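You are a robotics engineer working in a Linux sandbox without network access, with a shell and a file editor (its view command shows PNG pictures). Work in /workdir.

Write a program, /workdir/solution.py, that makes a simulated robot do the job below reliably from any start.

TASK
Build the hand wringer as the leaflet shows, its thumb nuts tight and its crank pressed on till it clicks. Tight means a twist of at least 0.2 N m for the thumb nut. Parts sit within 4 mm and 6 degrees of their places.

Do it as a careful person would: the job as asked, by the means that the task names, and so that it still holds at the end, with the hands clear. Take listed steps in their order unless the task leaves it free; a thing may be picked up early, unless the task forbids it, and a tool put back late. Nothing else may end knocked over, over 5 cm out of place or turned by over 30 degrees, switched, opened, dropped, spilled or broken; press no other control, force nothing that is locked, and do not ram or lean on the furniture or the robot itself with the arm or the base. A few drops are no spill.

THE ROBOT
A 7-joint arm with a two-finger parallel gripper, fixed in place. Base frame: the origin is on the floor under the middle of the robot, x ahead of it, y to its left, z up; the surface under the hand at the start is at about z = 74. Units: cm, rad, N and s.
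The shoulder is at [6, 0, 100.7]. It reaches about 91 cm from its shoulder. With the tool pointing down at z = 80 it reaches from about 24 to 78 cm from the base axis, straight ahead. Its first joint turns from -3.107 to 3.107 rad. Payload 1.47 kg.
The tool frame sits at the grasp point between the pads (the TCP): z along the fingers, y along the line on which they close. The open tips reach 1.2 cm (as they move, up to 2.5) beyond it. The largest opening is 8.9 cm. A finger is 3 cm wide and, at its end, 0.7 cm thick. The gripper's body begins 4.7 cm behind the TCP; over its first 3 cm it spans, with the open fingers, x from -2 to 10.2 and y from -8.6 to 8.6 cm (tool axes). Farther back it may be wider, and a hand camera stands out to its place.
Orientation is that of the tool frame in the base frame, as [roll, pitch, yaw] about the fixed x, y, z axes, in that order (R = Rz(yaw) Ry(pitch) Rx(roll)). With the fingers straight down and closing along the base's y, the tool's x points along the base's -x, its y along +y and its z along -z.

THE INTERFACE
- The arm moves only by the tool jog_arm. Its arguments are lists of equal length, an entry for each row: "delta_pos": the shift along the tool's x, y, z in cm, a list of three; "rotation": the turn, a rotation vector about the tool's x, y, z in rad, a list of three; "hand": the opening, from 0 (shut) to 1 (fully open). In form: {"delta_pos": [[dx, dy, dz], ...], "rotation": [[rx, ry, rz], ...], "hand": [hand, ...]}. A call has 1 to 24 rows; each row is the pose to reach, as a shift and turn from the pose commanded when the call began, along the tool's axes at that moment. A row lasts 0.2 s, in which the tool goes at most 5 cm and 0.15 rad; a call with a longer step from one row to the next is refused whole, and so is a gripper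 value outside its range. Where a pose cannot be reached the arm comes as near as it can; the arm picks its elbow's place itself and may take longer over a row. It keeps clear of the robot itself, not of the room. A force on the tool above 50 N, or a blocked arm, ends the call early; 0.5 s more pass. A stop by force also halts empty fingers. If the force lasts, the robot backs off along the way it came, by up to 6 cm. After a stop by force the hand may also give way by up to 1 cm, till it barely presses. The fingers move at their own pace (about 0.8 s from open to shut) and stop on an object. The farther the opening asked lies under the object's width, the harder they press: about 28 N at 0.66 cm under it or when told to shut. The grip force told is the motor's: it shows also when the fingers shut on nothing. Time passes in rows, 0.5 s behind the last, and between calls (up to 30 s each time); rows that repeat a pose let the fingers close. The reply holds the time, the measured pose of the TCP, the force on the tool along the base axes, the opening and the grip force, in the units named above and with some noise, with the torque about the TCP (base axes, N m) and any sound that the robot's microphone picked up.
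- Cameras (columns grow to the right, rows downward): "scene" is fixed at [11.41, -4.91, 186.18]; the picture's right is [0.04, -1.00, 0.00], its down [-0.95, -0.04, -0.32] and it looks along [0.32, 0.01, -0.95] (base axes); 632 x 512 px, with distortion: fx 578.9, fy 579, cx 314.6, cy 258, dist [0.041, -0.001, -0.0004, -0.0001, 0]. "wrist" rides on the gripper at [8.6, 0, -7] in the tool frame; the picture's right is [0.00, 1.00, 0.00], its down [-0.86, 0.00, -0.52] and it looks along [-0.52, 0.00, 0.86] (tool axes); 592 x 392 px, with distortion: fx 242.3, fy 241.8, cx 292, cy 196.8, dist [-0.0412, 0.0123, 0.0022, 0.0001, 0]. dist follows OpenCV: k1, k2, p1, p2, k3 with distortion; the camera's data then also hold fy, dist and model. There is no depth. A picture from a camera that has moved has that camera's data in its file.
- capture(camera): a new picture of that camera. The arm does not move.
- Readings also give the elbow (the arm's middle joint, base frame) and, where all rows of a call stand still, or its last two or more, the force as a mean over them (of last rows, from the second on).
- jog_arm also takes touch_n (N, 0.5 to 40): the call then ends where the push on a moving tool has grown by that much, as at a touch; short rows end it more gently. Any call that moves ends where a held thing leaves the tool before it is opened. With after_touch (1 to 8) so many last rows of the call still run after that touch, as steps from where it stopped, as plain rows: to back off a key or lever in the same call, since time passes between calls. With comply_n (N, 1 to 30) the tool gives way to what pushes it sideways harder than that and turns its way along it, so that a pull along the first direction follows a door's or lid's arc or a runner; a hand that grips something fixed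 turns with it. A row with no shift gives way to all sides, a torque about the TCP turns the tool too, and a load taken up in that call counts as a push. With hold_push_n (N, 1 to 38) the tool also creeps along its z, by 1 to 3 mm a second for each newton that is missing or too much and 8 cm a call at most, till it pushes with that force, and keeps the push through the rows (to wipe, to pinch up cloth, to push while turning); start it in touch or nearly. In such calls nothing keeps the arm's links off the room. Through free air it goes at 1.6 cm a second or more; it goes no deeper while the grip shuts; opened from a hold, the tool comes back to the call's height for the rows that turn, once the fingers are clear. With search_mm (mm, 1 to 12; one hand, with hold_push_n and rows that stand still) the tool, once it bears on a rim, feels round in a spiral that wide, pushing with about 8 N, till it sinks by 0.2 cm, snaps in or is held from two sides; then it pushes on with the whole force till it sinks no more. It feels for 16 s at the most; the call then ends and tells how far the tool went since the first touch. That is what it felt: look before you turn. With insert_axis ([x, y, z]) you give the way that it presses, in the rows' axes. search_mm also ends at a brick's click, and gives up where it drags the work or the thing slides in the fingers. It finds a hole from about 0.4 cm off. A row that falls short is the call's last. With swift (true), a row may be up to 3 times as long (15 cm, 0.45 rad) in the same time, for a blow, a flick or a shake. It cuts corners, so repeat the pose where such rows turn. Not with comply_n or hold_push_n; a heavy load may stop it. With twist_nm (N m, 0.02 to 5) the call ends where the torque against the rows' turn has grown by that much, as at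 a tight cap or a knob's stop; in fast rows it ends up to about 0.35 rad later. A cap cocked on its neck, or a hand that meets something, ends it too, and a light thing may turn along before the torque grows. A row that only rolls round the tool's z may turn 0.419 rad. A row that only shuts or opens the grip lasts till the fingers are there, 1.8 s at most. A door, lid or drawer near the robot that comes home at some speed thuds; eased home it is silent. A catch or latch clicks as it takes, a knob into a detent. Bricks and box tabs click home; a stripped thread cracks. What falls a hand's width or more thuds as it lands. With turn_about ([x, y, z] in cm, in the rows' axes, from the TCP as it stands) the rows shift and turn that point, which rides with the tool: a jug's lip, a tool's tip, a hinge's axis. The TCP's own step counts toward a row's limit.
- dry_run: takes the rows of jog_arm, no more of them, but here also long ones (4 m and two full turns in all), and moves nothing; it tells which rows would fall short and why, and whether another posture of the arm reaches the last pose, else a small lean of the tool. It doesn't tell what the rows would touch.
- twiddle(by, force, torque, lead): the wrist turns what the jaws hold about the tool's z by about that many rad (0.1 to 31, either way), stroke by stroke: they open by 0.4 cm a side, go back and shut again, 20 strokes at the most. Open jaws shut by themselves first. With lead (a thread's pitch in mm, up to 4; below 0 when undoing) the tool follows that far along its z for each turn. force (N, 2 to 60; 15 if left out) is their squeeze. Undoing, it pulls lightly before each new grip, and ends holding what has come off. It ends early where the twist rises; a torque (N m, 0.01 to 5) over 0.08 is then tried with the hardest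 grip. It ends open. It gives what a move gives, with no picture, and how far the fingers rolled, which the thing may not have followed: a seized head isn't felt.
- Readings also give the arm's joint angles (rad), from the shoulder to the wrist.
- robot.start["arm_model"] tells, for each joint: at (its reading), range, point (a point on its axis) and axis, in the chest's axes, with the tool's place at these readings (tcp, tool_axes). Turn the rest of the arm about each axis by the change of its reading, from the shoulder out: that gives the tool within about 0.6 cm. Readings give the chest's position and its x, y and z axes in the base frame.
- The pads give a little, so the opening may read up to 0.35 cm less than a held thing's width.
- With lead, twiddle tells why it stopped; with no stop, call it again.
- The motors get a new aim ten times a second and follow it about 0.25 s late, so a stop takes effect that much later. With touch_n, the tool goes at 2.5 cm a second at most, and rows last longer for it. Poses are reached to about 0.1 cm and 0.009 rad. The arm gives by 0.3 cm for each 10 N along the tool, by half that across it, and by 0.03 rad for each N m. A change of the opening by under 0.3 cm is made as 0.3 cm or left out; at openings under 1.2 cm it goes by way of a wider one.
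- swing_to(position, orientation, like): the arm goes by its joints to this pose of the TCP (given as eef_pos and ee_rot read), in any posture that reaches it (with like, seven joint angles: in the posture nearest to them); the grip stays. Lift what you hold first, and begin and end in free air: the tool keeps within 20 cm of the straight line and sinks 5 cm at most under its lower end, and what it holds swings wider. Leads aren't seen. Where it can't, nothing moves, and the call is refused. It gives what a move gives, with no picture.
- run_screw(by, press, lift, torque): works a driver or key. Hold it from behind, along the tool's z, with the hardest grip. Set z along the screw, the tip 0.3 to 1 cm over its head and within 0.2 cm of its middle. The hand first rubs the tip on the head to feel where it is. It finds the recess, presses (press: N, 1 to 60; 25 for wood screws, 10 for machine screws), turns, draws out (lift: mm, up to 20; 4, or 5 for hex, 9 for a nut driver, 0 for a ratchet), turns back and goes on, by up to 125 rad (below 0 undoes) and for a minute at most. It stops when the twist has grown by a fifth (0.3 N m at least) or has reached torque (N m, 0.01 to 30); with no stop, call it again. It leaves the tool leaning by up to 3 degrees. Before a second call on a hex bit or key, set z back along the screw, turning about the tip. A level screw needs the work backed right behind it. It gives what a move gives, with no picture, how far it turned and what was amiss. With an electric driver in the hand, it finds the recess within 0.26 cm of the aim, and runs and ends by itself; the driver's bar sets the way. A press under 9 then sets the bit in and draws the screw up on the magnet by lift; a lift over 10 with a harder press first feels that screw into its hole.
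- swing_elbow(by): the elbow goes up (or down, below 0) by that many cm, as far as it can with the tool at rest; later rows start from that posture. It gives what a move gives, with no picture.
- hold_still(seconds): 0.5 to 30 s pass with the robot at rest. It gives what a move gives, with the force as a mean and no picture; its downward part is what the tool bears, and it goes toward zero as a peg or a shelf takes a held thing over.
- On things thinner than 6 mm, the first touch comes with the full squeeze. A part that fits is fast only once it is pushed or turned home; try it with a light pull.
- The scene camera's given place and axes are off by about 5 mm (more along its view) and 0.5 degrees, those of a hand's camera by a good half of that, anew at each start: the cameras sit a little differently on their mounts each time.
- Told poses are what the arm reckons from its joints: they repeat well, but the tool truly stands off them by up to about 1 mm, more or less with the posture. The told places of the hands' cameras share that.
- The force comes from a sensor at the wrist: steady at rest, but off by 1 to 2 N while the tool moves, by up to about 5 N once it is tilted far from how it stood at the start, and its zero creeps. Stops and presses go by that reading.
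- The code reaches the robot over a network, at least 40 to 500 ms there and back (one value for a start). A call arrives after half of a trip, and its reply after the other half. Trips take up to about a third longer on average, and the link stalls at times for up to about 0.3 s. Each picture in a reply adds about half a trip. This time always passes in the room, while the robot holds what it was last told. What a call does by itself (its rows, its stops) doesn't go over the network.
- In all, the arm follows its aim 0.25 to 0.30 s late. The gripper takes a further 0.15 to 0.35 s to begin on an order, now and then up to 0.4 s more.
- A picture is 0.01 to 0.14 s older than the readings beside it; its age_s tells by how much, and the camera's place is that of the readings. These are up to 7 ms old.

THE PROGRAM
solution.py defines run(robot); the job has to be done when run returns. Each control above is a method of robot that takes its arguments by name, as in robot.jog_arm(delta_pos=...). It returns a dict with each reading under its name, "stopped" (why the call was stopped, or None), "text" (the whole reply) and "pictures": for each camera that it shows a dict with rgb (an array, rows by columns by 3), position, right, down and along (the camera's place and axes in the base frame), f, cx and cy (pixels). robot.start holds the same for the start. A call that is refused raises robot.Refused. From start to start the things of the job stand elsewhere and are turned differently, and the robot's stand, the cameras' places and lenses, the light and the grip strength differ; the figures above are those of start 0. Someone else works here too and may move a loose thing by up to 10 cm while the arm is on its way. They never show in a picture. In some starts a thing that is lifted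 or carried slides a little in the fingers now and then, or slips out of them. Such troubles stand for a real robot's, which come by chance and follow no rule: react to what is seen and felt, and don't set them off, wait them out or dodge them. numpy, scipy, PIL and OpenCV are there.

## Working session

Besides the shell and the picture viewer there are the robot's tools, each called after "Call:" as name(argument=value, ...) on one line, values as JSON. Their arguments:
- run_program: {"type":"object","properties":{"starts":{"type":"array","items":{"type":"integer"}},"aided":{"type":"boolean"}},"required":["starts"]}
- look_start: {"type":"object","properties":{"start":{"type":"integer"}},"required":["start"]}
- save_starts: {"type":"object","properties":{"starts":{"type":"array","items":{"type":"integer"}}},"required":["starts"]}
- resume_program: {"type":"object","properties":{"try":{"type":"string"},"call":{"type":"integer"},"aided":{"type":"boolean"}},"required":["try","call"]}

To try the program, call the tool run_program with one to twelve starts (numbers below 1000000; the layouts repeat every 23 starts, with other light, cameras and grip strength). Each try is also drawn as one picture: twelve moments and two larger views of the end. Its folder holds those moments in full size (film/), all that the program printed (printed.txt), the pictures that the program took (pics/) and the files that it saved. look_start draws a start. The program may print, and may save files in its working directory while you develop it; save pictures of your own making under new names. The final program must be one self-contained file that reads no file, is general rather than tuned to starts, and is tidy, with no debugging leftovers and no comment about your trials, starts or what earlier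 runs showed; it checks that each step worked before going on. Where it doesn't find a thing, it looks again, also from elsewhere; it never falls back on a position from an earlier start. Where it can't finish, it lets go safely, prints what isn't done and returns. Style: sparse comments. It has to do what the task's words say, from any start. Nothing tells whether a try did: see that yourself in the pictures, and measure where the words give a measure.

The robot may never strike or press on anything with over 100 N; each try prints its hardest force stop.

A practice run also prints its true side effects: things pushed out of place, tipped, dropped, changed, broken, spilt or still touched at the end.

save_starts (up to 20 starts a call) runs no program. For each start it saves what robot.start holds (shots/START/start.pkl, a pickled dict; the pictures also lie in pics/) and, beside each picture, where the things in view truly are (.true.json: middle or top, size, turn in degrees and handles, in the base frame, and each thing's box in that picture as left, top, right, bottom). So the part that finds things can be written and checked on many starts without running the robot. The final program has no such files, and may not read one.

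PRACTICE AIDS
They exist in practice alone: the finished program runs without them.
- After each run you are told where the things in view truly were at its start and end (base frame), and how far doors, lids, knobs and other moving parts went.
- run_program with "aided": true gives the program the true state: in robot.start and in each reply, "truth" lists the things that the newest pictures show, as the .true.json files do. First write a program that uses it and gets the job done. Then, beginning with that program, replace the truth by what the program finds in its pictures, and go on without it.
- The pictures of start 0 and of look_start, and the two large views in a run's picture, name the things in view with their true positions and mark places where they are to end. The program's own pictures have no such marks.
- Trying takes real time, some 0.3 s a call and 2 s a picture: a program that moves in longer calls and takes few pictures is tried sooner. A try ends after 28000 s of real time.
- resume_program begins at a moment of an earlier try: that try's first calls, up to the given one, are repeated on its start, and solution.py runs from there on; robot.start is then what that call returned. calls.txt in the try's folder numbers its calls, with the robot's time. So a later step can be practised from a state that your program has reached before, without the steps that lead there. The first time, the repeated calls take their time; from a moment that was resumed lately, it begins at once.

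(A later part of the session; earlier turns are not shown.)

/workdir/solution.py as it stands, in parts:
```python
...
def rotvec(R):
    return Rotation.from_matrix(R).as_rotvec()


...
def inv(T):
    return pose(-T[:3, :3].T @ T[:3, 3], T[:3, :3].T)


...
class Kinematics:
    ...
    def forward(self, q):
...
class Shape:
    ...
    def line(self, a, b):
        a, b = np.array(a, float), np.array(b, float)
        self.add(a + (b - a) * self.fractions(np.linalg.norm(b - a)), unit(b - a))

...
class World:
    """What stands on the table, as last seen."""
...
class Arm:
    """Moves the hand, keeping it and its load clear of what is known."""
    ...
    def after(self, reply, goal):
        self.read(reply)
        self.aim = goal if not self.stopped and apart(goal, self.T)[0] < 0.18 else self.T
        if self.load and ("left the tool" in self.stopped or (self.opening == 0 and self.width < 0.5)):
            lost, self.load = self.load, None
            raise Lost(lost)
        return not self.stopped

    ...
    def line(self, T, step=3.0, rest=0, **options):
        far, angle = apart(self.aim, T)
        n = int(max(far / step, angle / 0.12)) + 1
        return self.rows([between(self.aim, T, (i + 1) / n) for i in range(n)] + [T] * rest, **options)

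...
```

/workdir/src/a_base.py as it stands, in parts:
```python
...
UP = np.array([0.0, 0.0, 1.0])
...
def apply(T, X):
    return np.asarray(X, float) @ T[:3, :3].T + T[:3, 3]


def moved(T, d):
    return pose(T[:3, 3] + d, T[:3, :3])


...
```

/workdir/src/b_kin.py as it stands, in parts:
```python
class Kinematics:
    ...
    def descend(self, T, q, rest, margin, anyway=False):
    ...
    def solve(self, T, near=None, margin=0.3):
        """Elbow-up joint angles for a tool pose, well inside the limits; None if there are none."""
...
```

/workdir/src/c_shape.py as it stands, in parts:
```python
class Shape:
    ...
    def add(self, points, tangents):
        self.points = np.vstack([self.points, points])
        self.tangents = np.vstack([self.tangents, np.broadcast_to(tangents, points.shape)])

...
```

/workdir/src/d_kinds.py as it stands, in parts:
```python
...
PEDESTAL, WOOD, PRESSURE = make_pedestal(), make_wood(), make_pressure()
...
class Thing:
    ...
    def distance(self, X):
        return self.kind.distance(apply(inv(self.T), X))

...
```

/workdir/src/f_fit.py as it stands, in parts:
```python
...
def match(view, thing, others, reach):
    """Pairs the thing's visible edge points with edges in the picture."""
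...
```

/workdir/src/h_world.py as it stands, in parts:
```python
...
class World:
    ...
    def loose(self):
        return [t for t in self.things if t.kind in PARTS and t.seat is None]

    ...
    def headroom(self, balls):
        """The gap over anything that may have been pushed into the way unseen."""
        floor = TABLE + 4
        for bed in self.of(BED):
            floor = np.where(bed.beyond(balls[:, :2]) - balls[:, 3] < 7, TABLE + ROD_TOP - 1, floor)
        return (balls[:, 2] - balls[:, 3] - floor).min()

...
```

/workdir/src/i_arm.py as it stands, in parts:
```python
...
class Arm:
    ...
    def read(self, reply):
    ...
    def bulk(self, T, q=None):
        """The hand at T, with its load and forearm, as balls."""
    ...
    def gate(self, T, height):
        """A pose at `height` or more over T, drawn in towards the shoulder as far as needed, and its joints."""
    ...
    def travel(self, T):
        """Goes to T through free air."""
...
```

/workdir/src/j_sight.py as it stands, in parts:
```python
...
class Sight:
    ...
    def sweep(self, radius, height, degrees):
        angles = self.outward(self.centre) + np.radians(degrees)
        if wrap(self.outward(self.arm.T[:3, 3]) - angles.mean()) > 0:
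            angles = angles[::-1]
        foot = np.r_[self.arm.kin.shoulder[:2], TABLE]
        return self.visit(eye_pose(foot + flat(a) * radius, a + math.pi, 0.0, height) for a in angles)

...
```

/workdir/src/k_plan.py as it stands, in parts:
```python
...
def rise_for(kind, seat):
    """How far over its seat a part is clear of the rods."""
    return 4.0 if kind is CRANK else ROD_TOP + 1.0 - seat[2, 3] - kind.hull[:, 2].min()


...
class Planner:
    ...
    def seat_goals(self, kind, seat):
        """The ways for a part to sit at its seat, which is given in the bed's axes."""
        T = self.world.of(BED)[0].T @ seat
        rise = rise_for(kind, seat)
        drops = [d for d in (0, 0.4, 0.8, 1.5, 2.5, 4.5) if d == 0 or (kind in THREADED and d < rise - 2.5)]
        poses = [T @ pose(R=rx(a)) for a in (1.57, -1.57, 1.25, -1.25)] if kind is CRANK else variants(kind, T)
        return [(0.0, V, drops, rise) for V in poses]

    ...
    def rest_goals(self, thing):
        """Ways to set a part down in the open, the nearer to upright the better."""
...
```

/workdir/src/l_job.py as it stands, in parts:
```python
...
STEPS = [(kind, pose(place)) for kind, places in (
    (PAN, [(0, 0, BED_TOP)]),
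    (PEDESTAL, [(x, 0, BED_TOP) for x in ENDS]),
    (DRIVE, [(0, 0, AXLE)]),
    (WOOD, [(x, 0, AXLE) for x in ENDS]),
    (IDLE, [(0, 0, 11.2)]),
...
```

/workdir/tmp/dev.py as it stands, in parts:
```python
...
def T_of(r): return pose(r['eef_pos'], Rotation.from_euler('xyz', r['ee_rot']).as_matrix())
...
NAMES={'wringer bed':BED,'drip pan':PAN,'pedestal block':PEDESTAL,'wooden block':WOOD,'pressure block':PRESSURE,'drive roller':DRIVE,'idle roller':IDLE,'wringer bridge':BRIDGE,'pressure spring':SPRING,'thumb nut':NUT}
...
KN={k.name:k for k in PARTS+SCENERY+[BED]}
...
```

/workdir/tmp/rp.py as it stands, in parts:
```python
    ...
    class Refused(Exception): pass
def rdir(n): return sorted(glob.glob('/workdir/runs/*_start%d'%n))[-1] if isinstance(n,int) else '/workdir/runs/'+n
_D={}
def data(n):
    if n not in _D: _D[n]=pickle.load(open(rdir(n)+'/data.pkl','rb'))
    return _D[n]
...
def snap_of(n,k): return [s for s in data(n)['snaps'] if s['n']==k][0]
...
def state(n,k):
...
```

```bash
cd /workdir; cat > tmp/lg.sh <<'EOF'
# lg.sh start from_call to_call
f=$(ls -d /workdir/runs/*_start$1 | tail -1)/log.txt
awk -v a=$2 -v b=$3 '{ if (match($0,/^ *\.[0-9]+ /)) { s=$1; sub(/\./,"",s); c=s+0 } if (c>=a && c<=b) print }' $f | sed "s/ cpu[0-9]*\$//; s/seen True //; s/ tilt 0.0\$//; s/  */ /g; s/jog_a/j/; s/{'touch_n': \([0-9]*\)}/T\1/; s/, / /g; s/'//g" | cut -c1-${4:-190}
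EOF
bash tmp/lg.sh 233 456 472; echo; bash tmp/lg.sh 233 556 575;  echo; bash tmp/lg.sh 230 36 52
```

```text
 .456 j 6 [ 0.02 0.01 -15. ] t993 [56.75 -21.71 97.99] F [0.2 0.3 -0.7] [-0.05 0.03 -0.02] w 2.68 
 .457 swing t995 [46.36 19.85 97.95] F [0.5 0.3 -0.7] [-0.03 0.09 -0.01] w 2.68 
 .458 j 1 [0. 0.01 2.89] t997 [46.29 19.95 95.08] F [0.3 0.2 -1.0] [-0.02 0.05 -0.01] w 2.68 
 snap #115
 check_load s0.63 d[-0.02 0. -0.02] a[-0. 0.49 -0. ] terr [ 11.3 -21.06 17.07]
 track_bed True s0.65 d[-0.06 0.04 0. ] a[ 0. 0. -0.05]
 > to [46.3 19.98 93.23]
 .460 j 3 [ 0.01 -0.06 0.62] t998 [46.24 19.97 94.46] F [0.47 -0.05 -0.79] [0.01 0.08 -0.02] w 2.68 
 .461 j 17 [0.01 0. 1. ] T3 t1001 [46.27 19.96 94.05] F [1.1 0.3 -0.6] [-0.03 0.06 -0.01] w 2.68 row 8: TOUCH; the commanded pose now lies on the rows line as far along as the tool got
 .462 j 15 [ 0.01 -0.03 0.03] t1004 [46.3 19.99 94.02] F [0.4 0.2 -0.3] [-0.02 0.05 -0.02] w 2.68 
 .463 j 9 [-0. 0. -0.4] T3 t1006 [46.3 19.99 94.02] F [0.0 0.0 -1.0] [-0.02 0.05 -0.03] w 2.68 row 5: TOUCH; the commanded pose now lies on the rows line as far along as the tool got
 .464 j 1 [-0.02 0.03 0. ] t1007 [46.29 19.98 94.02] F [0.8 0.4 -0.5] [-0.1 0.17 0.0] w 2.68 
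 .465 j 3 [0. 0. 0.] t1008 [46.28 19.98 94.02] F [0.42 0.31 -0.11] [-0.04 0.06 -0.01] w 4.12 
 .466 j 13 [ 0.02 -0.01 -0. ] t1011 [46.25 20.02 94.03] F [0.2 0.1 -0.3] [-0.01 0.03 -0.02] w 4.12 
 .467 twidd {by: 31 torque: 0.3 lead: 1.25} t1076 [46.38 20.01 93.76] F [0.25 0.28 -0.14] [-0.04 0.02 -0.01] w 4.08 (fingers rolled 18.326) (strokes 7)
 .468 twidd {by: 31 torque: 0.3 lead: 1.25} t1139 [46.35 19.99 93.39] F [0.44 0.34 -0.27] [-0.05 0.06 -0.01] w 4.08 (fingers rolled 15.708) (strokes 6)
 .469 twidd {by: 31 torque: 0.3 lead: 1.25} t1164 [46.31 19.95 93.35] F [0.41 0.16 -0.09] [-0.01 0.05 -0.03] w 4.04 the twist at the wrist rose to the torque asked for (fingers rolled 2.304)
 screw_on True left [ 0.01 -0.03 0.12]
 .470 j 3 [0. 0. 0.] t1166 [46.31 19.95 93.35] F [0.4 0.18 -0.05] [0.01 0.05 -0.03] w 4.04 
 .471 j 4 [-0.03 0.02 -6. ] t1167 [46.32 19.95 99.41] F [0.4 0.2 0.0] [-0.03 0.05 -0.02] w 4.04 
 snap #116
 seated True s0.57 d[0.03 0.01 0.06] a[ 0.28 -0.02 -0. ] terr [-0.01 -0.02 -0.07]
step done
STEP thumb nut [-11.5 3. 16.2] call 472

 .556 swing t1593 [58.51 20.57 104.34] F [-0.3 0.2 -0.1] [-0.01 -0.02 0.01] w 6.79 
 snap #136
 .558 swing t1598 [62.41 0.76 104.3] F [0.0 0.6 -0.2] [-0.12 -0.01 -0.04] w 6.79 
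 snap #137
 .560 swing t1601 [32.64 12.56 104.18] F [0.3 0.5 -0.2] [-0.1 0.04 -0.02] w 6.79 
 snap #138
 find_bed []
 .562 swing t1604 [47.92 28.17 94.63] F [-0.1 0.0 -0.3] [0.02 -0.03 -0.01] w 6.79 
 .563 j 5 [ 2.26 -0.01 11.79] t1606 [47.97 28.13 82.57] F [-0.3 0.3 -0.2] [-0.04 -0.04 -0.01] w 6.79 
 snap #139
 check_load s0.34 d[ 0.01 0.01 -0.02] a[-0.03 -0.11 -0.04] 
 track_bed False seen False s0.00 d[-0.05 0.02 0. ] a[-0. 0. 0.02]
 > to [47.71 25.68 82.49]
 .565 j 3 [-0.7 -0.01 0.15] t1608 [47.86 27.47 82.52] F [-0.1 0.03 -0.28] [-0.02 -0.04 -0.01] w 6.79 
 .566 j 4 [-0.2 0. 0.04] t1609 [47.82 27.25 82.49] F [-0.14 0.15 -0.26] [0.0 0.0 -0.02] w 6.79 
 .567 j 4 [-0.2 0. 0.04] t1610 [47.86 27.04 82.5] F [-0.22 0.26 -0.09] [-0.02 -0.03 -0.01] w 6.79 
 .568 j 4 [-0.2 0. 0.04] t1612 [47.81 26.8 82.51] F [-0.86 0.62 0.19] [-0.01 -0.04 -0.01] w 6.79 
 .569 j 4 [-0.2 0. 0.04] t1613 [47.77 26.68 82.5] F [-0.78 0.65 0.22] [0.02 -0.02 -0.01] w 6.79 
 .570 j 4 [-0.2 0. 0.04] t1614 [47.75 26.46 82.5] F [-0.2 0.02 -0.11] [0.0 -0.01 -0.01] w 6.79 
 .571 j 4 [-0.2 0. 0.04] t1616 [47.74 26.16 82.49] F [-0.62 0.52 0.45] [-0.01 -0.01 -0.02] w 6.79 
 .572 j 4 [-0.2 0. 0.04] t1617 [47.73 26.04 82.48] F [-0.86 0.62 0.55] [0.0 -0.03 -0.02] w 6.79 
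 .573 j 4 [-0.2 0. 0.04] t1619 [47.67 25.84 82.47] F [0.0 1.31 -0.06] [0.08 -0.02 0.0] w 6.79 
 .574 j 4 [-0.2 0. 0.04] t1620 [47.63 25.71 82.51] F [-0.58 2.71 -0.52] [0.07 -0.01 -0.14] w 6.79 snap 
 .575 j 1 [ 0.05 -0.08 -0.02] t1621 [47.63 25.71 82.51] F [-0.6 0.9 0.3] [0.03 -0.03 -0.03] w 6.79 
 press_on True left [-0.08 0.03 0.02]

 .36 j 5 [ 0.01 -11.98 5.11] t82 [47.56 -1.35 94.9] F [0.2 0.0 -0.5] [-0.01 0.04 0.0] w 5.61 
 snap #16
 check_load s0.49 d[ 0. -0. -0.01] a[ 0. -0.01 0. ] terr [ 0.06 -0.01 0.64]
 track_bed False seen False s0.00 d[0.01 0.01 0. ] a[0. 0. 0.02]
 > to [47.56 -1.35 78.91]
 .38 j 16 [ 0.02 0. 15.16] T8 t90 [47.52 -1.33 79.74] F [0.1 0.1 -0.3] [-0.03 0.03 0.0] w 5.61 
 .39 j 10 [0. 0. 1.1] T5 t92 [47.6 -1.33 79.62] F [-0.4 0.1 1.5] [0.13 0.13 0.05] w 5.61 row 5: TOUCH; the commanded pose now lies on the rows line as far along as the tool got
 lower False left [0.04 0.02 0.71]
 .40 j 16 [ -0.06 0.01 -15.24] t96 [47.54 -1.35 94.81] F [0.0 0.0 -0.3] [0.0 0.01 0.0] w 5.61 
 .41 j 1 [-0.02 0.04 0. ] t98 [47.51 -1.37 94.88] F [-0.1 0.1 -0.3] [0.0 -0.01 0.0] w 5.61 
 snap #17
 check_load s0.49 d[-0. 0. -0.01] a[-0. -0.1 -0. ] terr [ 0.02 -0.02 0.64]
 track_bed False seen False s0.00 d[0.01 0.01 0. ] a[0. 0. 0.04]
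 > find_bed ()
 .43 j 5 [-0.01 12. -5. ] t100 [38.93 -9.81 99.76] F [0.2 0.0 -0.4] [-0.01 0.04 0.0] w 5.61 
 snap #18
 track_bed True s0.69 d[-0.02 0.01 -0.01] a[ 0. 0. -0.07]
 find_bed []
 .45 j 5 [ -0.01 -12. 5.02] t103 [47.51 -1.3 94.83] F [-0.1 0.1 -0.4] [-0.01 0.0 0.01] w 5.61 
 snap #19
 check_load s0.47 d[ 0. -0. 0.] a[ 0. 0.02 -0. ] terr [0.05 0.02 0.64]
 track_bed False seen False s0.00 d[ 0.03 -0.02 0. ] a[0. 0. 0.03]
 > to [47.54 -1.33 78.89]
 .47 j 16 [-0.01 0. 15.15] T8 t111 [47.5 -1.33 79.66] F [0.1 0.2 -0.4] [-0.04 0.03 0.01] w 5.61 
 .48 j 10 [0. 0. 1.1] T5 t112 [47.55 -1.33 79.61] F [-0.2 -0.2 1.5] [-0.06 0.05 0.01] w 5.61 row 3: TOUCH; the commanded pose now lies on the rows line as far along as the tool got
 lower False left [0.01 0. 0.72]
 .49 j 16 [ -0.01 -0.02 -15.23] t116 [47.48 -1.34 94.88] F [-0.1 -0.1 -0.4] [0.02 -0.01 0.0] w 5.61 
 .50 j 1 [-0. 0.01 -0. ] t118 [47.46 -1.34 94.83] F [0.0 0.0 -0.4] [0.01 -0.01 0.0] w 5.61 
 snap #20
 check_load s0.49 d[-0. 0. -0.] a[-0. -0.11 0. ] terr [ 0.02 -0.01 0.67]
 track_bed False seen False s0.00 d[ 0.03 -0.01 0. ] a[ 0. -0. 0.03]
 > find_bed ()
 .52 j 5 [-0. 12. -5.] t120 [38.9 -9.75 99.88] F [0.2 -0.1 0.0] [0.01 0.02 0.0] w 5.61 
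 snap #21
 track_bed True s0.72 d[-0.01 0.01 -0.01] a[ 0. 0. -0.04]
 find_bed []
```

```bash
cd /workdir; bash tmp/lg.sh 236 70 88 | head -40; grep -E 'swing' runs/018_start236/calls.txt | tail -3; echo; grep -vE '^ *\.[0-9]+ |snap #|^   [a-z].* yaw|> (pick|mount|to)|^step done|look at' runs/018_start240/log.txt | sed 's/ cpu[0-9]*$//; s/seen True //; s/ tilt 0.0$//; s/True/T/; s/  */ /g' | cut -c1-130 | grep -E 'STEP|False|!!|^ ?>|screw|press_on|END' | head -90
```

```text
 .70 j 3 [0. 0. 0.] t135 [36.32 26.55 97.97] F [-0.3 0.08 0.01] [-0.03 -0.07 -0.02] w 8.88 
 look at pedestal block [74.78 4.45 76.54] yaw 140.9 tilt 0.1 s0.73 terr [-0.02 -0.05 0.04]
 .71 swing t138 [74.28 3.86 88.42] F [-0.1 0.0 -0.7] [0.01 -0.01 0.0] w 8.88 
 snap #24
 .73 swing t140 [74.14 4.93 88.52] F [-0.2 -0.1 -0.3] [0.02 -0.03 0.0] w 8.88 
 snap #25
 look pedestal block [74.8 4.44 76.63] yaw 141.0 tilt 0.1 s0.65 terr [-0. -0.06 0.13]
 plan 1.5+0.5 w2.2/3.6/3.6 l30/30 p[0. 2.6 3.6] drop 0.0
 > pick
 .75 j 3 [0. 0. 0.] t152 [74.14 4.9 88.52] F [-0.19 -0.02 -0.38] [0.01 -0.04 0.0] w 3.55 
 .76 swing t154 [72.34 1.43 84.92] F [0.4 0.0 -0.8] [0.06 0.02 0.03] w 3.55 
 snap #26
 confirm True s0.83 d[-0.06 0.02 -0.01] a[0.04 0.18 0.18] terr [-0.06 -0.04 0.12]
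 .78 j 5 [2.23 0.04 3.8 ] T5 t157 [72.26 1.45 80.5] F [0.5 0.1 -0.8] [0.05 0.04 0.03] w 3.55 
 .79 j 4 [ 0.3 -0. 0.52] T5 t158 [72.29 1.45 79.96] F [0.5 0.1 -0.7] [0.03 0.04 0.02] w 3.55 
 .80 j 3 [0. 0. 0.] t160 [72.29 1.44 79.96] F [0.55 -0.14 -0.58] [0.06 0.0 -0.01] w 2.23 
 snap #27
 .82 j 4 [-2.5 0. -4.33] t161 [72.3 1.43 84.96] F [0.5 0.1 -2.8] [-0.02 0.09 0.02] w 2.23 
 > mount
 .83 j 7 [ -9. 0.01 -15.59] t164 [72.29 1.49 102.81] F [0.6 0.0 -3.1] [0.04 0.08 0.04] w 2.23 
 .84 swing t166 [62.94 27.27 99.85] F [-0.2 0.0 -2.2] [0.02 -0.05 0.0] w 2.23 
 !! mount NoWay a swing was refused: it found no way there; nothing moved
 > recover
 > lay_aside
 > set_down
 !! set_down NoWay a swing was refused: it found no way there; nothing moved
> lay_aside
 > set_down
 !! set_down NoWay a swing was refused: it found no way there; nothing moved
Traceback (most recent call last):
 File "solution.py" line 1185 in swing
 reply = self.robot.swing_to(position=T[:3 3].tolist() like=q.tolist(),
 File "solution.py" line 1911 in f
 r = getattr(s.r n)(**k)
73 140.3 s swing_to
76 154.2 s swing_to
84 166.5 s swing_to

STEP drip pan [0. 0. 2.1] call 17
 track_bed False seen False s0.00 d[-0.01 0.02 0. ] a[ 0. -0. -0.02]
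 > find_bed ()
 track_bed False seen False s0.00 d[ 0. -0. 0.] a[ 0. -0. 0.03]
STEP pedestal block [-11.5 0. 2.1] call 42
STEP pedestal block [11.5 0. 2.1] call 68
STEP drive roller [0. 0. 7.1] call 95
 track_bed False seen False s0.00 d[-0.02 -0.01 0. ] a[ 0. -0. -0.01]
 > find_bed ()
 track_bed False seen False s0.00 d[-0.01 -0.02 -0. ] a[ 0. -0. 0.08]
STEP wooden block [-11.5 0. 7.1] call 121
STEP wooden block [11.5 0. 7.1] call 146
STEP idle roller [ 0. 0. 11.2] call 173
STEP pressure block [-11.5 0. 11.15] call 195
 lower False left [0.1 0.08 0.49]
 lower False left [-0.03 0.11 5.79]
 lower False left [ 0.08 -0.07 5.93]
STEP pressure block [11.5 0. 11.15] call 237
 lower False left [0.05 0.12 0.21]
 lower False left [ 0.05 -0.02 6.1 ]
 lower False left [0.04 0.1 5.89]
 lower False left [0.07 0.16 5.87]
 lower False left [0.01 0.14 6.04]
STEP spring [-11.5 -3. 13. ] call 291
STEP spring [11.5 3. 13. ] call 316
STEP spring [-11.5 3. 13. ] call 341
 lower False left [-0.01 0. 3.8 ]
 lower False left [0.04 0. 3.87]
STEP spring [11.5 -3. 13. ] call 376
STEP bridge [ 0. 0. 15.4] call 402
 lower False left [0.05 0.06 0.38]
STEP thumb nut [-11.5 -3. 16.2] call 433
 screw_on T left [-0.12 -0.03 -0.04]
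STEP thumb nut [11.5 3. 16.2] call 464
 screw_on T left [-0.07 0.01 0.09]
STEP thumb nut [-11.5 3. 16.2] call 495
 screw_on T left [-0.13 0.02 0.18]
STEP thumb nut [11.5 -3. 16.2] call 530
 screw_on T left [-0. -0.11 0.09]
STEP crank [15. 0. 7.1] call 560
 track_bed False seen False s0.00 d[ 0.02 -0.03 0. ] a[-0. 0. 0.06]
 > find_bed ()
 track_bed False seen False s0.00 d[ 0.01 0.02 -0. ] a[0. 0. 0.03]
 track_bed False seen False s0.00 d[-0. -0.05 0.01] a[-0. 0. 0.04]
 press_on T left [ 0.01 -0.07 0.02]
END real 2918 cpu 123
```

```bash
cd /workdir; export OMP_NUM_THREADS=1 OPENBLAS_NUM_THREADS=1; python3 -c "
exec(open('tmp/rp.py').read())
j=state(236,0); a=j.arm; print(a.q, a.T, a.reply['elbow']); 
t=a.load; print(t.kind.name,t.T)
s=snap_of(236,27); print(s['reply']['joint angles'])
j2=state(236,27); a2=j2.arm
t=[t for t in j2.world.loose() if t is a2.load][0]
put=j2.planner.put(t,a2.grasp,2.2,j2.planner.seat_goals(PEDESTAL,STEPS[2][1]))
T=moved(put.goal@a2.grasp,UP*rise_for(PEDESTAL,STEPS[2][1])); print(T, a.kin.solve(T,a.q))
for h in (T[2,3],100,103):
  (A,qa),(B,qb)=a.gate(a.T,h),a.gate(T,h); print(h,qa,qb,a.sweep(a.q,qb) and [(x[:3,3],q) for x,q in a.sweep(a.q,qb)])
"; bash tmp/lg.sh 240 205 236 170
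```

```text
[ 0.43  0.54  0.02  1.23 -0.    1.34  0.37] [[ 1.    0.08  0.03 62.94]
 [ 0.08 -1.    0.03 27.27]
 [ 0.03 -0.02 -1.   99.85]
 [ 0.    0.    0.    1.  ]] [23.69, 8.21, 123.22]
pedestal block [[ 0.08  0.85 -0.53 62.71]
 [-1.    0.05 -0.06 27.41]
 [-0.02  0.53  0.85 92.87]
 [ 0.    0.    0.    1.  ]]
[-0.195, 0.7, 0.161, 1.669, 0.639, 0.564, 1.655]
[[ 0.52 -0.8  -0.3  54.79]
 [-0.7  -0.6   0.4  40.28]
 [-0.5  -0.   -0.87 97.86]
 [ 0.    0.    0.    1.  ]] [0.45 0.62 0.08 1.22 0.48 1.39 1.34]
97.86143537532689 [0.44 0.54 0.   1.23 0.01 1.34 0.36] [0.45 0.62 0.08 1.22 0.48 1.39 1.34] None
100 [0.44 0.54 0.   1.22 0.01 1.34 0.36] [0.45 0.61 0.08 1.17 0.48 1.44 1.37] None
103 [0.44 0.55 0.   1.12 0.01 1.43 0.36] [0.45 0.62 0.08 1.07 0.47 1.52 1.41] None
 .205 j 5 [0.99 0.02 4.28] T5 t412 [62.17 10.04 80.48] F [-0.4 0.2 0.3] [-0.04 -0.07 -0.01] w 3.52 
 .206 j 4 [ 0.12 -0.01 0.59] T5 t414 [62.13 10.01 79.86] F [-0.3 -0.1 0.5] [0.0 -0.06 -0.01] w 3.52 
 .207 j 3 [0. 0. 0.] t416 [62.13 10.01 79.86] F [-0.39 0.13 0.42] [-0.02 -0.1 -0.01] w 2.21 
 snap #59
 .209 j 4 [-1. 0.04 -4.9 ] t418 [62.17 10.03 84.87] F [-0.5 0.0 -1.0] [-0.01 -0.07 -0.01] w 2.21 
 > mount
 .210 j 6 [ -3. 0.13 -14.7 ] t420 [62.12 10.02 99.82] F [0.0 -0.2 -1.1] [0.02 0.0 -0.01] w 2.21 
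 .211 swing t422 [38.81 25.85 99.81] F [0.1 -0.5 -0.9] [0.08 -0.01 -0.01] w 2.21 
 .212 j 2 [ 0.63 -0. 2.95] t424 [38.91 25.86 96.87] F [-0.5 -0.2 -0.7] [0.04 -0.09 0.01] w 2.21 
 snap #60
 check_load s0.00 d[-0.02 -0.01 0.03] a[ 0. -0.07 -0.08] terr [0.05 0.1 0.14] tilt 1.0
 track_bed True s0.58 d[-0.01 -0.04 0.01] a[-0. -0. -0.08]
 > to [38.85 25.79 89.97]
 .214 j 3 [0.07 0.02 0.55] t426 [38.86 25.86 96.28] F [-0.22 0.06 -1.05] [-0.01 -0.05 0.02] w 2.21 
 .215 j 10 [ 0.23 -0. 1.08] T5 t428 [38.87 25.85 95.24] F [1.3 2.4 -0.3] [0.06 -0.15 0.02] w 2.21 
 .216 j 5 [ 0.92 -0.01 4.3 ] T8 t431 [38.89 25.89 90.9] F [1.6 2.9 0.0] [0.1 -0.17 0.03] w 2.21 
 .217 j 10 [ 0.23 -0. 1.08] T5 t433 [38.95 25.87 90.46] F [0.1 0.8 0.6] [0.03 -0.07 0.02] w 2.21 row 7: TOUCH; the commanded pose now lies on the rows line as far along a
 lower False left [0.1 0.08 0.49]
 .218 j 7 [-1.3 -0. -6.28] t436 [38.84 25.84 96.91] F [-0.1 -0.1 -1.0] [0.04 -0.03 0.0] w 2.21 
 .219 j 1 [-0.11 -0.04 0.02] t437 [38.74 25.77 96.83] F [-0.2 0.0 -1.1] [0.02 -0.04 0.01] w 2.21 
 snap #61
 check_load s0.00 d[0. 0. 0.] a[ 0.03 -0.03 0.03] terr [0.14 0.04 0.12] tilt 1.0
 track_bed True s0.62 d[-0.01 -0.02 0.01] a[-0. -0. 0.01]
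 > to [38.84 25.77 89.99]
 .221 j 3 [0.08 0. 0.58] t439 [38.77 25.78 96.31] F [-0.3 -0.01 -1.08] [0.01 -0.03 0.01] w 2.21 
 .222 j 10 [ 0.23 -0. 1.08] T5 t441 [38.81 25.88 95.78] F [1.5 1.7 -1.7] [0.18 -0.2 0.03] w 2.21 row 8: TOUCH; the commanded pose now lies on the rows line as far along a
 lower False left [-0.03 0.11 5.79]
 .223 j 2 [-0.22 0. -1.09] t442 [38.72 25.81 96.92] F [-0.3 -0.1 -1.2] [0.02 -0.06 0.02] w 2.21 
 .224 j 1 [-0.06 0.08 0.01] t443 [38.84 25.68 96.87] F [-0.4 0.3 -0.7] [-0.03 -0.09 0.02] w 2.21 
 snap #62
 check_load s0.00 d[-0.01 0. 0.01] a[ 0.04 0.09 -0. ] terr [0.1 0.09 0.11] tilt 1.0
 track_bed True s0.64 d[ 0.01 -0.02 0.01] a[-0. -0. -0.01]
 > to [38.75 25.83 90. ]
 .226 j 3 [ 0.11 -0.1 0.58] t445 [38.67 25.72 96.37] F [-0.36 -0.09 -1.06] [0.02 -0.09 0.01] w 2.21 
 .227 j 10 [ 0.23 -0. 1.08] T5 t448 [38.83 25.76 95.93] F [0.3 1.0 1.7] [0.14 -0.17 0.01] w 2.21 row 9: TOUCH; the commanded pose now lies on the rows line as far along a
 lower False left [ 0.08 -0.07 5.93]
 .228 j 1 [-0.2 0. -0.95] t449 [38.66 25.66 96.79] F [-0.7 0.0 -0.9] [0.03 -0.12 0.02] w 2.21 
 .229 j 1 [ 0.18 0.09 -0.15] t450 [38.88 25.83 96.96] F [-0.6 -0.2 -1.2] [0.04 -0.11 0.02] w 2.21 
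 snap #63
 check_load s0.00 d[ 0.01 -0. 0.04] a[0.03 0.54 0.03] terr [0.07 0.02 0.04]
 track_bed True s0.60 d[-0. -0.02 -0. ] a[-0. -0. -0.02]
 > to [38.96 25.7 90.03]
 .231 j 3 [0.11 0.13 0.56] t452 [38.95 25.75 96.37] F [-0.35 -0.01 -1.07] [0.0 -0.08 0.02] w 2.21 
 .232 j 10 [ 0.24 -0. 1.07] T5 t455 [39.0 25.82 95.35] F [-1.6 2.5 0.4] [0.16 -0.06 0.08] w 2.21 
 .233 j 5 [ 0.96 -0.01 4.29] T8 t458 [39.0 25.86 90.9] F [-1.7 2.4 0.3] [0.15 -0.08 0.08] w 2.21 
 .234 j 10 [ 0.24 -0. 1.07] T5 t460 [38.97 25.84 90.18] F [-1.1 0.7 0.6] [0.08 -0.13 0.04] w 2.21 row 9: TOUCH; the commanded pose now lies on the rows line as far along 
 lower True left [0.01 0.14 0.15]
 .235 j 3 [0. 0. 0.] t462 [39.03 25.75 90.17] F [-0.51 0.24 0.08] [0.0 -0.09 0.03] w 3.65 
 .236 j 4 [-1.46 -0. -6.74] t464 [39.01 25.74 97.07] F [-0.3 0.0 -0.3] [-0.01 -0.05 0.01] w 3.65 
 snap #64
 seated True s0.62 d[0.13 0.11 0.24] a[-0.38 0.38 0.27] terr [ 0.03 -0.01 -0.05]
step done
STEP pressure block [11.5 0. 11.15] call 237
```

```bash
cd /workdir; ls runs/018_start236/film/; export OMP_NUM_THREADS=1 OPENBLAS_NUM_THREADS=1; python3 -c "
exec(open('tmp/rp.py').read())
j=state(236,0); a=j.arm
B=a.bulk(a.T,a.q)
for t in j.world.things:
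    if t is not a.load: 
        d=(t.distance(B[:,:3])-B[:,3]).min()
        if d<16: print(t.kind.name,t.middle,round(d,1))
print(j.world.headroom(B))
j2=state(236,27); a2=j2.arm; t=a2.load
put=j2.planner.put(t,a2.grasp,2.2,j2.planner.seat_goals(PEDESTAL,STEPS[2][1]))
T=moved(put.goal@a2.grasp,UP*rise_for(PEDESTAL,STEPS[2][1]))
a2.aim=moved(a2.aim,5*UP)
for h in np.arange(84.96,110,3):
  (A,qa),(Bq,qb)=a2.gate(a2.aim,h),a2.gate(T,h); s=a2.sweep(a2.kin.descend(A,a2.q,a2.q,0.,True),qb); print(h,s and [(x[:3,3],q) for x,q in s])
sz={}
for s in data(233)['snaps']:
    for t in s['truth']: sz.setdefault(t['name'],set()).add(tuple(t['size']))
for k,v in sz.items(): print(k,list(v)[:3])
"; python3 -c "
import cv2
im=cv2.imread('/workdir/runs/018_start236/film.png'); cv2.imwrite('/workdir/tmp/o.png',im[600:])"
```

```text
00_0s.png
01_11s.png
02_22s.png
03_46s.png
04_58s.png
05_71s.png
06_77s.png
07_92s.png
08_108s.png
09_126s.png
10_152s.png
11_167s.png
bed [43.24 36.54 82.5 ] 13.1
parts board [66.58 16.93 74.98] 15.0
pressure block [59.98 19.22 76.69] 13.3
thumb nut [62.7  28.97 75.72] 14.4
spring [54.07 26.48 75.15] 15.0
12.638875570792294
84.96 None
87.96 None
90.96 None
93.96 None
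96.96 None
99.96 None
102.96 [(array([ 54.79,  40.28, 102.96]), array([0.45, 0.62, 0.08, 1.08, 0.47, 1.52, 1.41]))]
105.96 [(array([ 54.79,  40.28, 105.96]), array([0.45, 0.64, 0.08, 0.96, 0.47, 1.61, 1.45]))]
108.96 [(array([ 54.79,  40.28, 108.96]), array([0.45, 0.7 , 0.09, 0.79, 0.47, 1.71, 1.5 ]))]
wringer bed [(29.0, 13.0, 17.1)]
drip pan [(18.0, 5.6, 1.6)]
pedestal block [(2.2, 8.2, 5.0)]
wooden block [(2.2, 8.2, 4.1)]
pressure block [(2.2, 8.2, 3.6)]
drive roller [(4.0, 4.0, 29.3)]
idle roller [(4.0, 4.0, 26.0)]
wringer bridge [(25.2, 8.4, 2.6)]
pressure spring [(1.4, 1.4, 2.4)]
thumb nut [(2.6, 2.6, 1.6)]
```

View /workdir/tmp/o.png

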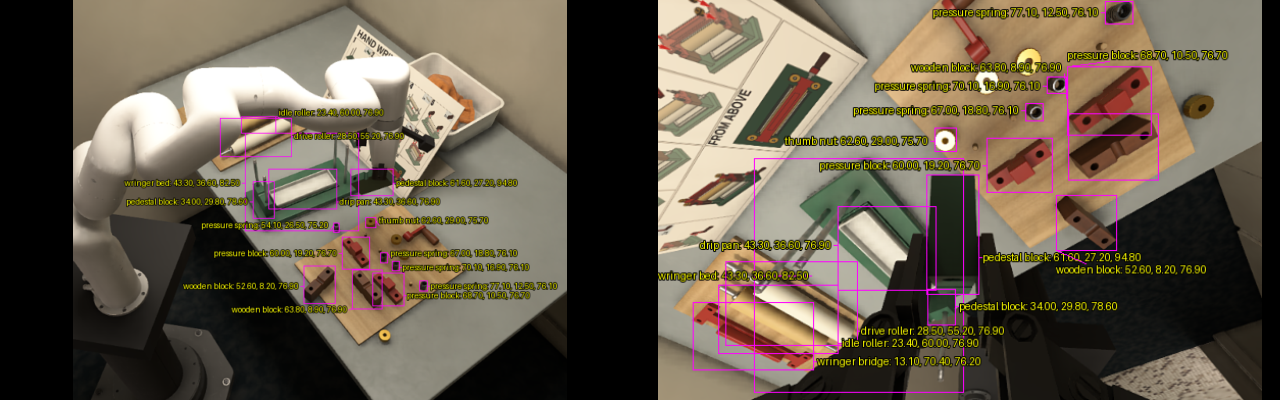

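```bash
cd /workdir; cat src/*.py > solution.py; cat >> solution.py <<'EOF'

def run(robot):
    np.set_printoptions(precision=2, suppress=True)
    a = Arm(robot, World()); T0, q0 = a.T, a.q.copy()
    def sw(tag, T, like=True):
        q = a.kin.solve(T, a.q)
        try:
            k = dict(like=q.tolist()) if like else {}
            r = robot.swing_to(position=T[:3, 3].tolist(), orientation=Rotation.from_matrix(T[:3, :3]).as_euler('xyz').tolist(), **k)
            a.after(r, T); print(tag, 'ok', q, a.q); return True
        except robot.Refused as e: print(tag, 'refused', e, q)
    def back(): a.line(T0); print(' back', a.q)
    for tag, T in (('up', moved(T0, 4 * UP)), ('in', moved(T0, [-6, -6, 0])), ('far', moved(T0, [-8, -25, -3])), ('bed', moved(T0, [-15, 15, 4])), ('low', moved(T0, [-8, -25, -12]))):
        if sw(tag, T) or sw(tag + ' nolike', T, False): back()
EOF
```

```text
(no output)
```

Call:
resume_program(try="018_start236", call=84)

```text
start 236: the program ran to its end; ended at 187 s after 10 calls; force stops 0; side effects: wr foot0 is still touched; picture: runs/019_start236/film.png
truly, at the start (base frame, cm): wringer bed middle [43.3, 36.6, 82.5], turned -143.0 degrees; drip pan middle [18.7, 64.7, 75.7], turned 45.0 degrees; pedestal block middle [74.8, 4.5, 76.5], turned 141.0 degrees; wooden block middle [52.6, 8.2, 76.9], turned -32.0 degrees; pressure block middle [60.0, 19.2, 76.7], turned 43.0 degrees; pedestal block middle [61.0, 2.7, 77.4], turned 47.0 degrees; wooden block middle [63.9, 8.9, 76.9], turned 44.0 degrees; pressure block middle [68.7, 10.5, 76.7], turned 47.0 degrees; drive roller middle [28.5, 55.2, 76.9], turned -45.0 degrees; idle roller middle [23.4, 60.0, 76.9], turned -45.0 degrees; wringer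 bridge middle [13.1, 70.4, 76.2], turned 45.0 degrees; pressure spring middle [54.1, 26.5, 75.2], turned 170.0 degrees; pressure spring middle [67.0, 18.8, 76.1], turned -79.0 degrees; pressure spring middle [70.1, 16.9, 76.1], turned -45.0 degrees; pressure spring middle [77.1, 12.5, 76.1], turned -79.0 degrees; thumb nut middle [62.6, 29.0, 75.7], turned -169.0 degrees
truly, at the end (base frame, cm): wringer bed middle [43.3, 36.6, 82.5], turned -143.0 degrees; drip pan middle [43.3, 36.6, 76.9], turned 37.0 degrees; pedestal block middle [61.6, 27.3, 94.6], turned -86.0 degrees; wooden block middle [52.6, 8.2, 76.9], turned -32.0 degrees; pressure block middle [60.0, 19.2, 76.7], turned 43.0 degrees; pedestal block middle [34.0, 29.8, 78.6], turned 36.0 degrees; wooden block middle [63.8, 8.9, 76.9], turned 44.0 degrees; pressure block middle [68.7, 10.5, 76.7], turned 47.0 degrees; drive roller middle [28.5, 55.2, 76.9], turned -45.0 degrees; idle roller middle [23.4, 60.0, 76.9], turned -45.0 degrees; wringer bridge middle [13.1, 70.4, 76.2], turned 45.0 degrees; pressure spring middle [54.1, 26.5, 75.2], turned 170.0 degrees; pressure spring middle [67.0, 18.8, 76.1], turned -79.0 degrees; pressure spring middle [70.1, 16.9, 76.1], turned -45.0 degrees; pressure spring middle [77.1, 12.5, 76.1], turned -79.0 degrees; thumb nut middle [62.6, 29.0, 75.7], turned -169.0 degrees
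up ok [0.44 0.55 0.   1.09 0.01 1.46 0.36] [ 0.43  0.56  0.02  1.09 -0.    1.46  0.37]
 back [ 0.43  0.54  0.02  1.23 -0.    1.34  0.37]
in ok [0.39 0.23 0.   1.67 0.01 1.2  0.31] [0.38 0.23 0.01 1.67 0.01 1.21 0.31]
 back [ 0.42  0.54  0.03  1.22 -0.01  1.35  0.37]
far ok [ 0.04  0.04  0.    1.99  0.03  1.07 -0.06] [ 0.13  0.05 -0.09  1.99  0.03  1.08 -0.06]
 back [ 0.35  0.54  0.14  1.23 -0.07  1.34  0.41]
bed ok [ 0.79  0.39 -0.    1.34 -0.    1.38  0.71] [ 0.78  0.39  0.02  1.34 -0.02  1.38  0.72]
 back [ 0.48  0.54 -0.06  1.23  0.04  1.34  0.34]
low ok [ 0.04  0.15  0.    2.13  0.03  0.82 -0.06] [ 0.07  0.15 -0.03  2.13  0.04  0.83 -0.07]
 back [ 0.37  0.54  0.11  1.23 -0.05  1.34  0.39]
```

```bash
cd /workdir; sed -i "s#sorted(glob.glob('/workdir/runs/\*_start%d'%n))\[-1\]#os.path.dirname(sorted(glob.glob('/workdir/runs/*_start%d/data.pkl'%n))[-1])#" tmp/rp.py; sed -i 's#^f=.*#f=$(ls /workdir/runs/*_start$1/log.txt | tail -1)#' tmp/lg.sh; export OMP_NUM_THREADS=1 OPENBLAS_NUM_THREADS=1; python3 -c "
exec(open('tmp/rp.py').read())
def trial(a,T):
    def swing(T,q): print('  swing',T[:3,3],T[:3,2],q,'from',a.q); a.q=q; a.aim=a.T=T
    def line(T,**k): print('  line',T[:3,3]); a.q=a.kin.descend(T,a.q,a.q,0.,True); a.aim=a.T=T; return True
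    a.swing=swing; a.line=line
    try: a.travel(T)
    except Trouble as e: print(e)
j2=state(236,27)
gs=j2.planner.seat_goals(PEDESTAL,STEPS[2][1])
for g in gs:
    j2=state(236,27); a2=j2.arm; t=a2.load; a2.aim=a2.T=moved(a2.aim,5*UP)
    put=j2.planner.put(t,a2.grasp,2.2,[g]); print(put and put.cost)
    if put: trial(a2,moved(put.goal@a2.grasp,UP*rise_for(PEDESTAL,STEPS[2][1])))
j=state(236,0); a=j.arm
put=j.planner.put(a.load,a.grasp,a.width,j.planner.rest_goals(a.load)); trial(a,moved(put.goal@a.grasp,4*UP))
"
```

```text
0.5396839920055916
  line [ 72.29   1.44 102.96]
  swing [63.08 27.23 99.9 ] [ 0.03  0.03 -1.  ] [ 0.42  0.54  0.03  1.22 -0.    1.34  0.37] from [-0.21  0.42  0.13  1.45  0.45  1.02  1.97]
  swing [ 48.09  44.34 102.96] [ 0.3  -0.4  -0.86] [ 1.05  0.66 -0.08  0.99 -0.45  1.67 -1.23] from [ 0.42  0.54  0.03  1.22 -0.    1.34  0.37]
  line [50.16 46.52 97.84]
0.5692953919598058
  line [ 72.29   1.44 102.96]
  swing [ 54.79  40.28 102.96] [-0.3   0.4  -0.87] [0.45 0.62 0.08 1.08 0.47 1.52 1.41] from [-0.21  0.42  0.13  1.45  0.45  1.02  1.97]
  line [54.79 40.28 97.86]
  swing [78.09 21.09 84.76] [ 0.43 -0.26 -0.87] [ 0.46  0.92 -0.14  1.16 -0.44  0.79 -1.94] from [ 0.43  0.54  0.02  1.23 -0.    1.34  0.37]
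```

```bash
cd /workdir; cat src/*.py > solution.py; cat >> solution.py <<'EOF'

def run(robot):
    np.set_printoptions(precision=2, suppress=True)
    a = Arm(robot, World()); T0, q0 = a.T, a.q.copy()
    def sw(tag, q, like=True):
        q = np.array(q); T = a.kin.forward(q)[0]
        try:
            k = dict(like=q.tolist()) if like else {}
            r = robot.swing_to(position=T[:3, 3].tolist(), orientation=Rotation.from_matrix(T[:3, :3]).as_euler('xyz').tolist(), **k)
            a.after(r, T); print(tag, 'ok', T[:3, 3], a.q); return True
        except robot.Refused as e: print(tag, 'refused', e, T[:3, 3], q)
    def back(): sw(' back', q0)
    q1 = np.array([1.05, 0.66, -0.08, 0.99, -0.45, 1.67, -1.23]); q2 = np.array([0.46, 0.92, -0.14, 1.16, -0.44, 0.79, -1.94])
    for tag, q in (('q1', q1), ('q2', q2), ('half1', (q0 + q1) / 2), ('half2', (q0 + q2) / 2), ('roll', q0 + [0, 0, 0, 0, 0, 0, -1.6]), ('roll2', q0 + [0, 0, 0, 0, 0, 0, -2.3]), ('q1noroll', np.r_[q1[:6], 0.37]), ('q2noroll', np.r_[q2[:6], 0.37])):
        if sw(tag, q) or (len(tag) == 2 and sw(tag + ' nolike', q, False)): back()
    D = inv(a.aim) @ a.kin.forward(q1)[0]
    print(robot.dry_run(delta_pos=[D[:3, 3].tolist()], rotation=[rotvec(D[:3, :3]).tolist()], hand=[0])['text'][:600])
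    if sw('half1', (q0 + q1) / 2): sw('then q1', q1)
EOF
```

```text
(no output)
```

Call:
resume_program(try="018_start236", call=84)

```text
start 236: the program ran to its end; ended at 209 s after 21 calls; force stops 0; side effects: wr foot0 is still touched; picture: runs/020_start236/film.png
truly, at the start (base frame, cm): wringer bed middle [43.3, 36.6, 82.5], turned -143.0 degrees; drip pan middle [18.7, 64.7, 75.7], turned 45.0 degrees; pedestal block middle [74.8, 4.5, 76.5], turned 141.0 degrees; wooden block middle [52.6, 8.2, 76.9], turned -32.0 degrees; pressure block middle [60.0, 19.2, 76.7], turned 43.0 degrees; pedestal block middle [61.0, 2.7, 77.4], turned 47.0 degrees; wooden block middle [63.9, 8.9, 76.9], turned 44.0 degrees; pressure block middle [68.7, 10.5, 76.7], turned 47.0 degrees; drive roller middle [28.5, 55.2, 76.9], turned -45.0 degrees; idle roller middle [23.4, 60.0, 76.9], turned -45.0 degrees; wringer bridge middle [13.1, 70.4, 76.2], turned 45.0 degrees; pressure spring middle [54.1, 26.5, 75.2], turned 170.0 degrees; pressure spring middle [67.0, 18.8, 76.1], turned -79.0 degrees; pressure spring middle [70.1, 16.9, 76.1], turned -45.0 degrees; pressure spring middle [77.1, 12.5, 76.1], turned -79.0 degrees; thumb nut middle [62.6, 29.0, 75.7], turned -169.0 degrees
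truly, at the end (base frame, cm): wringer bed middle [43.3, 36.6, 82.5], turned -143.0 degrees; drip pan middle [43.3, 36.6, 76.9], turned 37.0 degrees; pedestal block middle [50.5, 41.2, 99.4], turned 36.0 degrees; wooden block middle [52.6, 8.2, 76.9], turned -32.0 degrees; pressure block middle [60.0, 19.2, 76.7], turned 43.0 degrees; pedestal block middle [34.0, 29.8, 78.6], turned 36.0 degrees; wooden block middle [63.8, 8.9, 76.9], turned 44.0 degrees; pressure block middle [68.7, 10.5, 76.7], turned 47.0 degrees; drive roller middle [28.5, 55.2, 76.9], turned -45.0 degrees; idle roller middle [23.4, 60.0, 76.9], turned -45.0 degrees; wringer bridge middle [13.1, 70.4, 76.2], turned 45.0 degrees; pressure spring middle [54.1, 26.5, 75.2], turned 170.0 degrees; pressure spring middle [67.0, 18.8, 76.1], turned -79.0 degrees; pressure spring middle [70.1, 16.9, 76.1], turned -45.0 degrees; pressure spring middle [77.1, 12.5, 76.1], turned -79.0 degrees; thumb nut middle [62.6, 29.0, 75.7], turned -169.0 degrees
q1 refused it found no way there; nothing moved [ 48.28  44.18 103.16] [ 1.05  0.66 -0.08  0.99 -0.45  1.67 -1.23]
q1 nolike ok [ 48.28  44.18 103.16] [ 0.68  0.73  0.64  0.96 -0.87  1.82 -1.07]
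 back ok [62.95 27.26 99.81] [ 0.43  0.54  0.02  1.23 -0.    1.34  0.37]
q2 refused it found no way there; nothing moved [78.16 20.84 84.67] [ 0.46  0.92 -0.14  1.16 -0.44  0.79 -1.94]
q2 nolike ok [78.16 20.84 84.67] [-0.07  1.13  0.92  1.09 -1.39  1.19 -1.67]
 back ok [62.95 27.26 99.81] [ 0.41  0.54  0.04  1.23 -0.01  1.34  0.37]
half1 ok [ 56.19  36.42 100.52] [ 0.73  0.6  -0.01  1.11 -0.24  1.5  -0.42]
 back ok [62.95 27.26 99.81] [ 0.45  0.53 -0.01  1.24  0.01  1.33  0.36]
half2 ok [71.88 23.22 91.97] [ 0.41  0.73 -0.01  1.19 -0.26  1.07 -0.77]
 back ok [62.95 27.26 99.81] [ 0.46  0.54 -0.03  1.23  0.02  1.34  0.36]
roll ok [62.95 27.25 99.81] [ 0.42  0.54  0.03  1.23 -0.01  1.34 -1.23]
 back ok [62.95 27.26 99.81] [ 0.45  0.54 -0.01  1.23  0.01  1.34  0.36]
roll2 ok [62.95 27.25 99.81] [ 0.43  0.54  0.02  1.22  0.    1.34 -1.93]
 back ok [62.95 27.26 99.81] [ 0.45  0.54 -0.01  1.22  0.01  1.35  0.36]
q1noroll ok [ 48.28  44.18 103.16] [ 1.05  0.66 -0.07  0.99 -0.45  1.67  0.38]
 back ok [62.95 27.26 99.81] [ 0.43  0.54  0.02  1.22 -0.01  1.34  0.37]
q2noroll ok [78.15 20.85 84.66] [ 0.48  0.93 -0.17  1.15 -0.39  0.79  0.35]
 back ok [62.95 27.26 99.81] [ 0.43  0.54  0.03  1.23 -0.01  1.34  0.37]
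every row is in reach
half1 ok [ 56.19  36.42 100.52] [ 0.73  0.6  -0.01  1.11 -0.24  1.51 -0.43]
then q1 ok [ 48.28  44.18 103.16] [ 1.02  0.66 -0.03  0.98 -0.47  1.68 -1.22]
```

```bash
cd /workdir; cat > tmp/t14.py <<'EOF'
exec(open('/workdir/tmp/rp.py').read())
def tru(s,name,mid):
    c=[(np.linalg.norm(np.array(t['centre'])-mid),t) for t in s['truth'] if NAMES.get(t['name']) is KN[name]]
    c=min(c,key=lambda x:x[0]) if c else (9,None)
    return c[1] if c[0]<2 else None
def pairs(n):
    ref=None
    for s in data(n)['snaps']:
        held=[t for t in s['things'] if t[4]]
        if s['by']=='memorise': ref=s
        elif held and ref: yield ref,s,held[0][0]
if __name__=='__main__':
  for n in sys.argv[1:]:
    last=None
    for ref,s,name in pairs(n):
        k=KN[name]; T0=T_of(ref['reply']); T1=T_of(s['reply'])
        m0=apply(T0@inv(ref['grasp']),k.middle); t0=tru(ref,name,m0); t1=tru(s,name,apply(T1@inv(ref['grasp']),k.middle))
        if not t0 or not t1: continue
        d=np.array(t1['centre'])-apply(T1@inv(T0),t0['centre'])
        if last is None or last[0] is not ref: print(n[-3:],ref['n'],name[:9],'grasp err(tool)',T0[:3,:3].T@(m0-t0['centre']),'tilt',t0['tilt'],end=' '); last=(ref,np.zeros(3)); new=1
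        else: new=0
        if np.linalg.norm(d-last[1])>.17: print('   #%d slide world'%s['n'],d,'tool',T1[:3,:3].T@d,'tilt',t1['tilt']); last=(ref,d)
        elif new: print()
EOF
export OMP_NUM_THREADS=1 OPENBLAS_NUM_THREADS=1; python3 tmp/t14.py 018_start230 018_start233 018_start236 018_start240
```

```text
230 13 drip pan grasp err(tool) [0.03 0.02 0.04] tilt 0    #14 slide world [-0.02 -0.07 -0.57] tool [0.04 0.06 0.57] tilt 0
230 33 drip pan grasp err(tool) [-0.02  0.03  0.02] tilt 0 
230 41 drip pan grasp err(tool) [ 0.07 -0.04  0.  ] tilt 0 
230 46 drip pan grasp err(tool) [ 0.06 -0.01  0.01] tilt 0 
230 54 drip pan grasp err(tool) [-0.   -0.02  0.03] tilt 0 
233 13 drip pan grasp err(tool) [-0.08  0.02  0.1 ] tilt 0 
233 21 pedestal  grasp err(tool) [-0.    0.01  0.03] tilt 0 
233 27 pedestal  grasp err(tool) [-0.03 -0.01  0.05] tilt 0 
233 33 drive rol grasp err(tool) [-0.16 -0.04  0.  ] tilt 90 
   #35 slide world [-0.07 -0.05 -0.18] tool [-0.06 -0.06  0.17] tilt 90
233 41 wooden bl grasp err(tool) [-0.02  0.02 -0.01] tilt 0 
233 47 wooden bl grasp err(tool) [-0.03  0.05  0.07] tilt 0 
233 55 idle roll grasp err(tool) [-0.26 -0.04  0.05] tilt 90    #56 slide world [-0.03 -0.08 -0.16] tool [-0.08 -0.02  0.16] tilt 89
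233 61 pressure  grasp err(tool) [ 0.01  0.05 -0.02] tilt 0    #62 slide world [ 0.02 -0.08 -0.19] tool [0.07 0.08 0.18] tilt 1
233 67 pressure  grasp err(tool) [0.02 0.   0.04] tilt 0 
233 73 spring grasp err(tool) [-0.09 -0.04  0.09] tilt 0 
233 79 spring grasp err(tool) [-0.08 -0.02  0.09] tilt 0 
233 85 spring grasp err(tool) [-0.   -0.01  0.06] tilt 0 
233 91 spring grasp err(tool) [-0.08 -0.02  0.09] tilt 0 
233 97 bridge grasp err(tool) [-0.04  0.04 -0.04] tilt 0 
233 103 thumb nut grasp err(tool) [0.02 0.03 0.02] tilt 14 
233 120 thumb nut grasp err(tool) [-0.03  0.02  0.03] tilt 0 
236 13 drip pan grasp err(tool) [ 0.03 -0.02 -0.02] tilt 0 
236 21 pedestal  grasp err(tool) [ 0.04  0.01 -0.14] tilt 0 
240 13 drip pan grasp err(tool) [ 0.1   0.01 -0.  ] tilt 0 
   #15 slide world [-0.16  0.08  0.  ] tool [ 0.18 -0.03 -0.  ] tilt 0
240 21 pedestal  grasp err(tool) [ 0.04  0.02 -0.11] tilt 0 
240 27 pedestal  grasp err(tool) [ 0.08  0.04 -0.11] tilt 0 
240 33 drive rol grasp err(tool) [-0.1   0.06 -0.06] tilt 90 
240 41 wooden bl grasp err(tool) [ 0.06  0.06 -0.01] tilt 0 
240 47 wooden bl grasp err(tool) [ 0.13  0.01 -0.13] tilt 0 
240 53 idle roll grasp err(tool) [-0.14 -0.01  0.  ] tilt 90 
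240 59 pressure  grasp err(tool) [ 0.19  0.02 -0.19] tilt 0 
240 68 pressure  grasp err(tool) [ 0.14 -0.   -0.17] tilt 0 
240 79 spring grasp err(tool) [-0.07 -0.01  0.09] tilt 0 
240 85 spring grasp err(tool) [0.03 0.05 0.08] tilt 0 
240 91 spring grasp err(tool) [-0.09  0.01  0.08] tilt 0 
240 99 spring grasp err(tool) [-0.01 -0.02  0.03] tilt 0 
240 105 bridge grasp err(tool) [ 0.09 -0.01 -0.15] tilt 0 
240 124 thumb nut grasp err(tool) [-0.04  0.11 -0.04] tilt 0 
```

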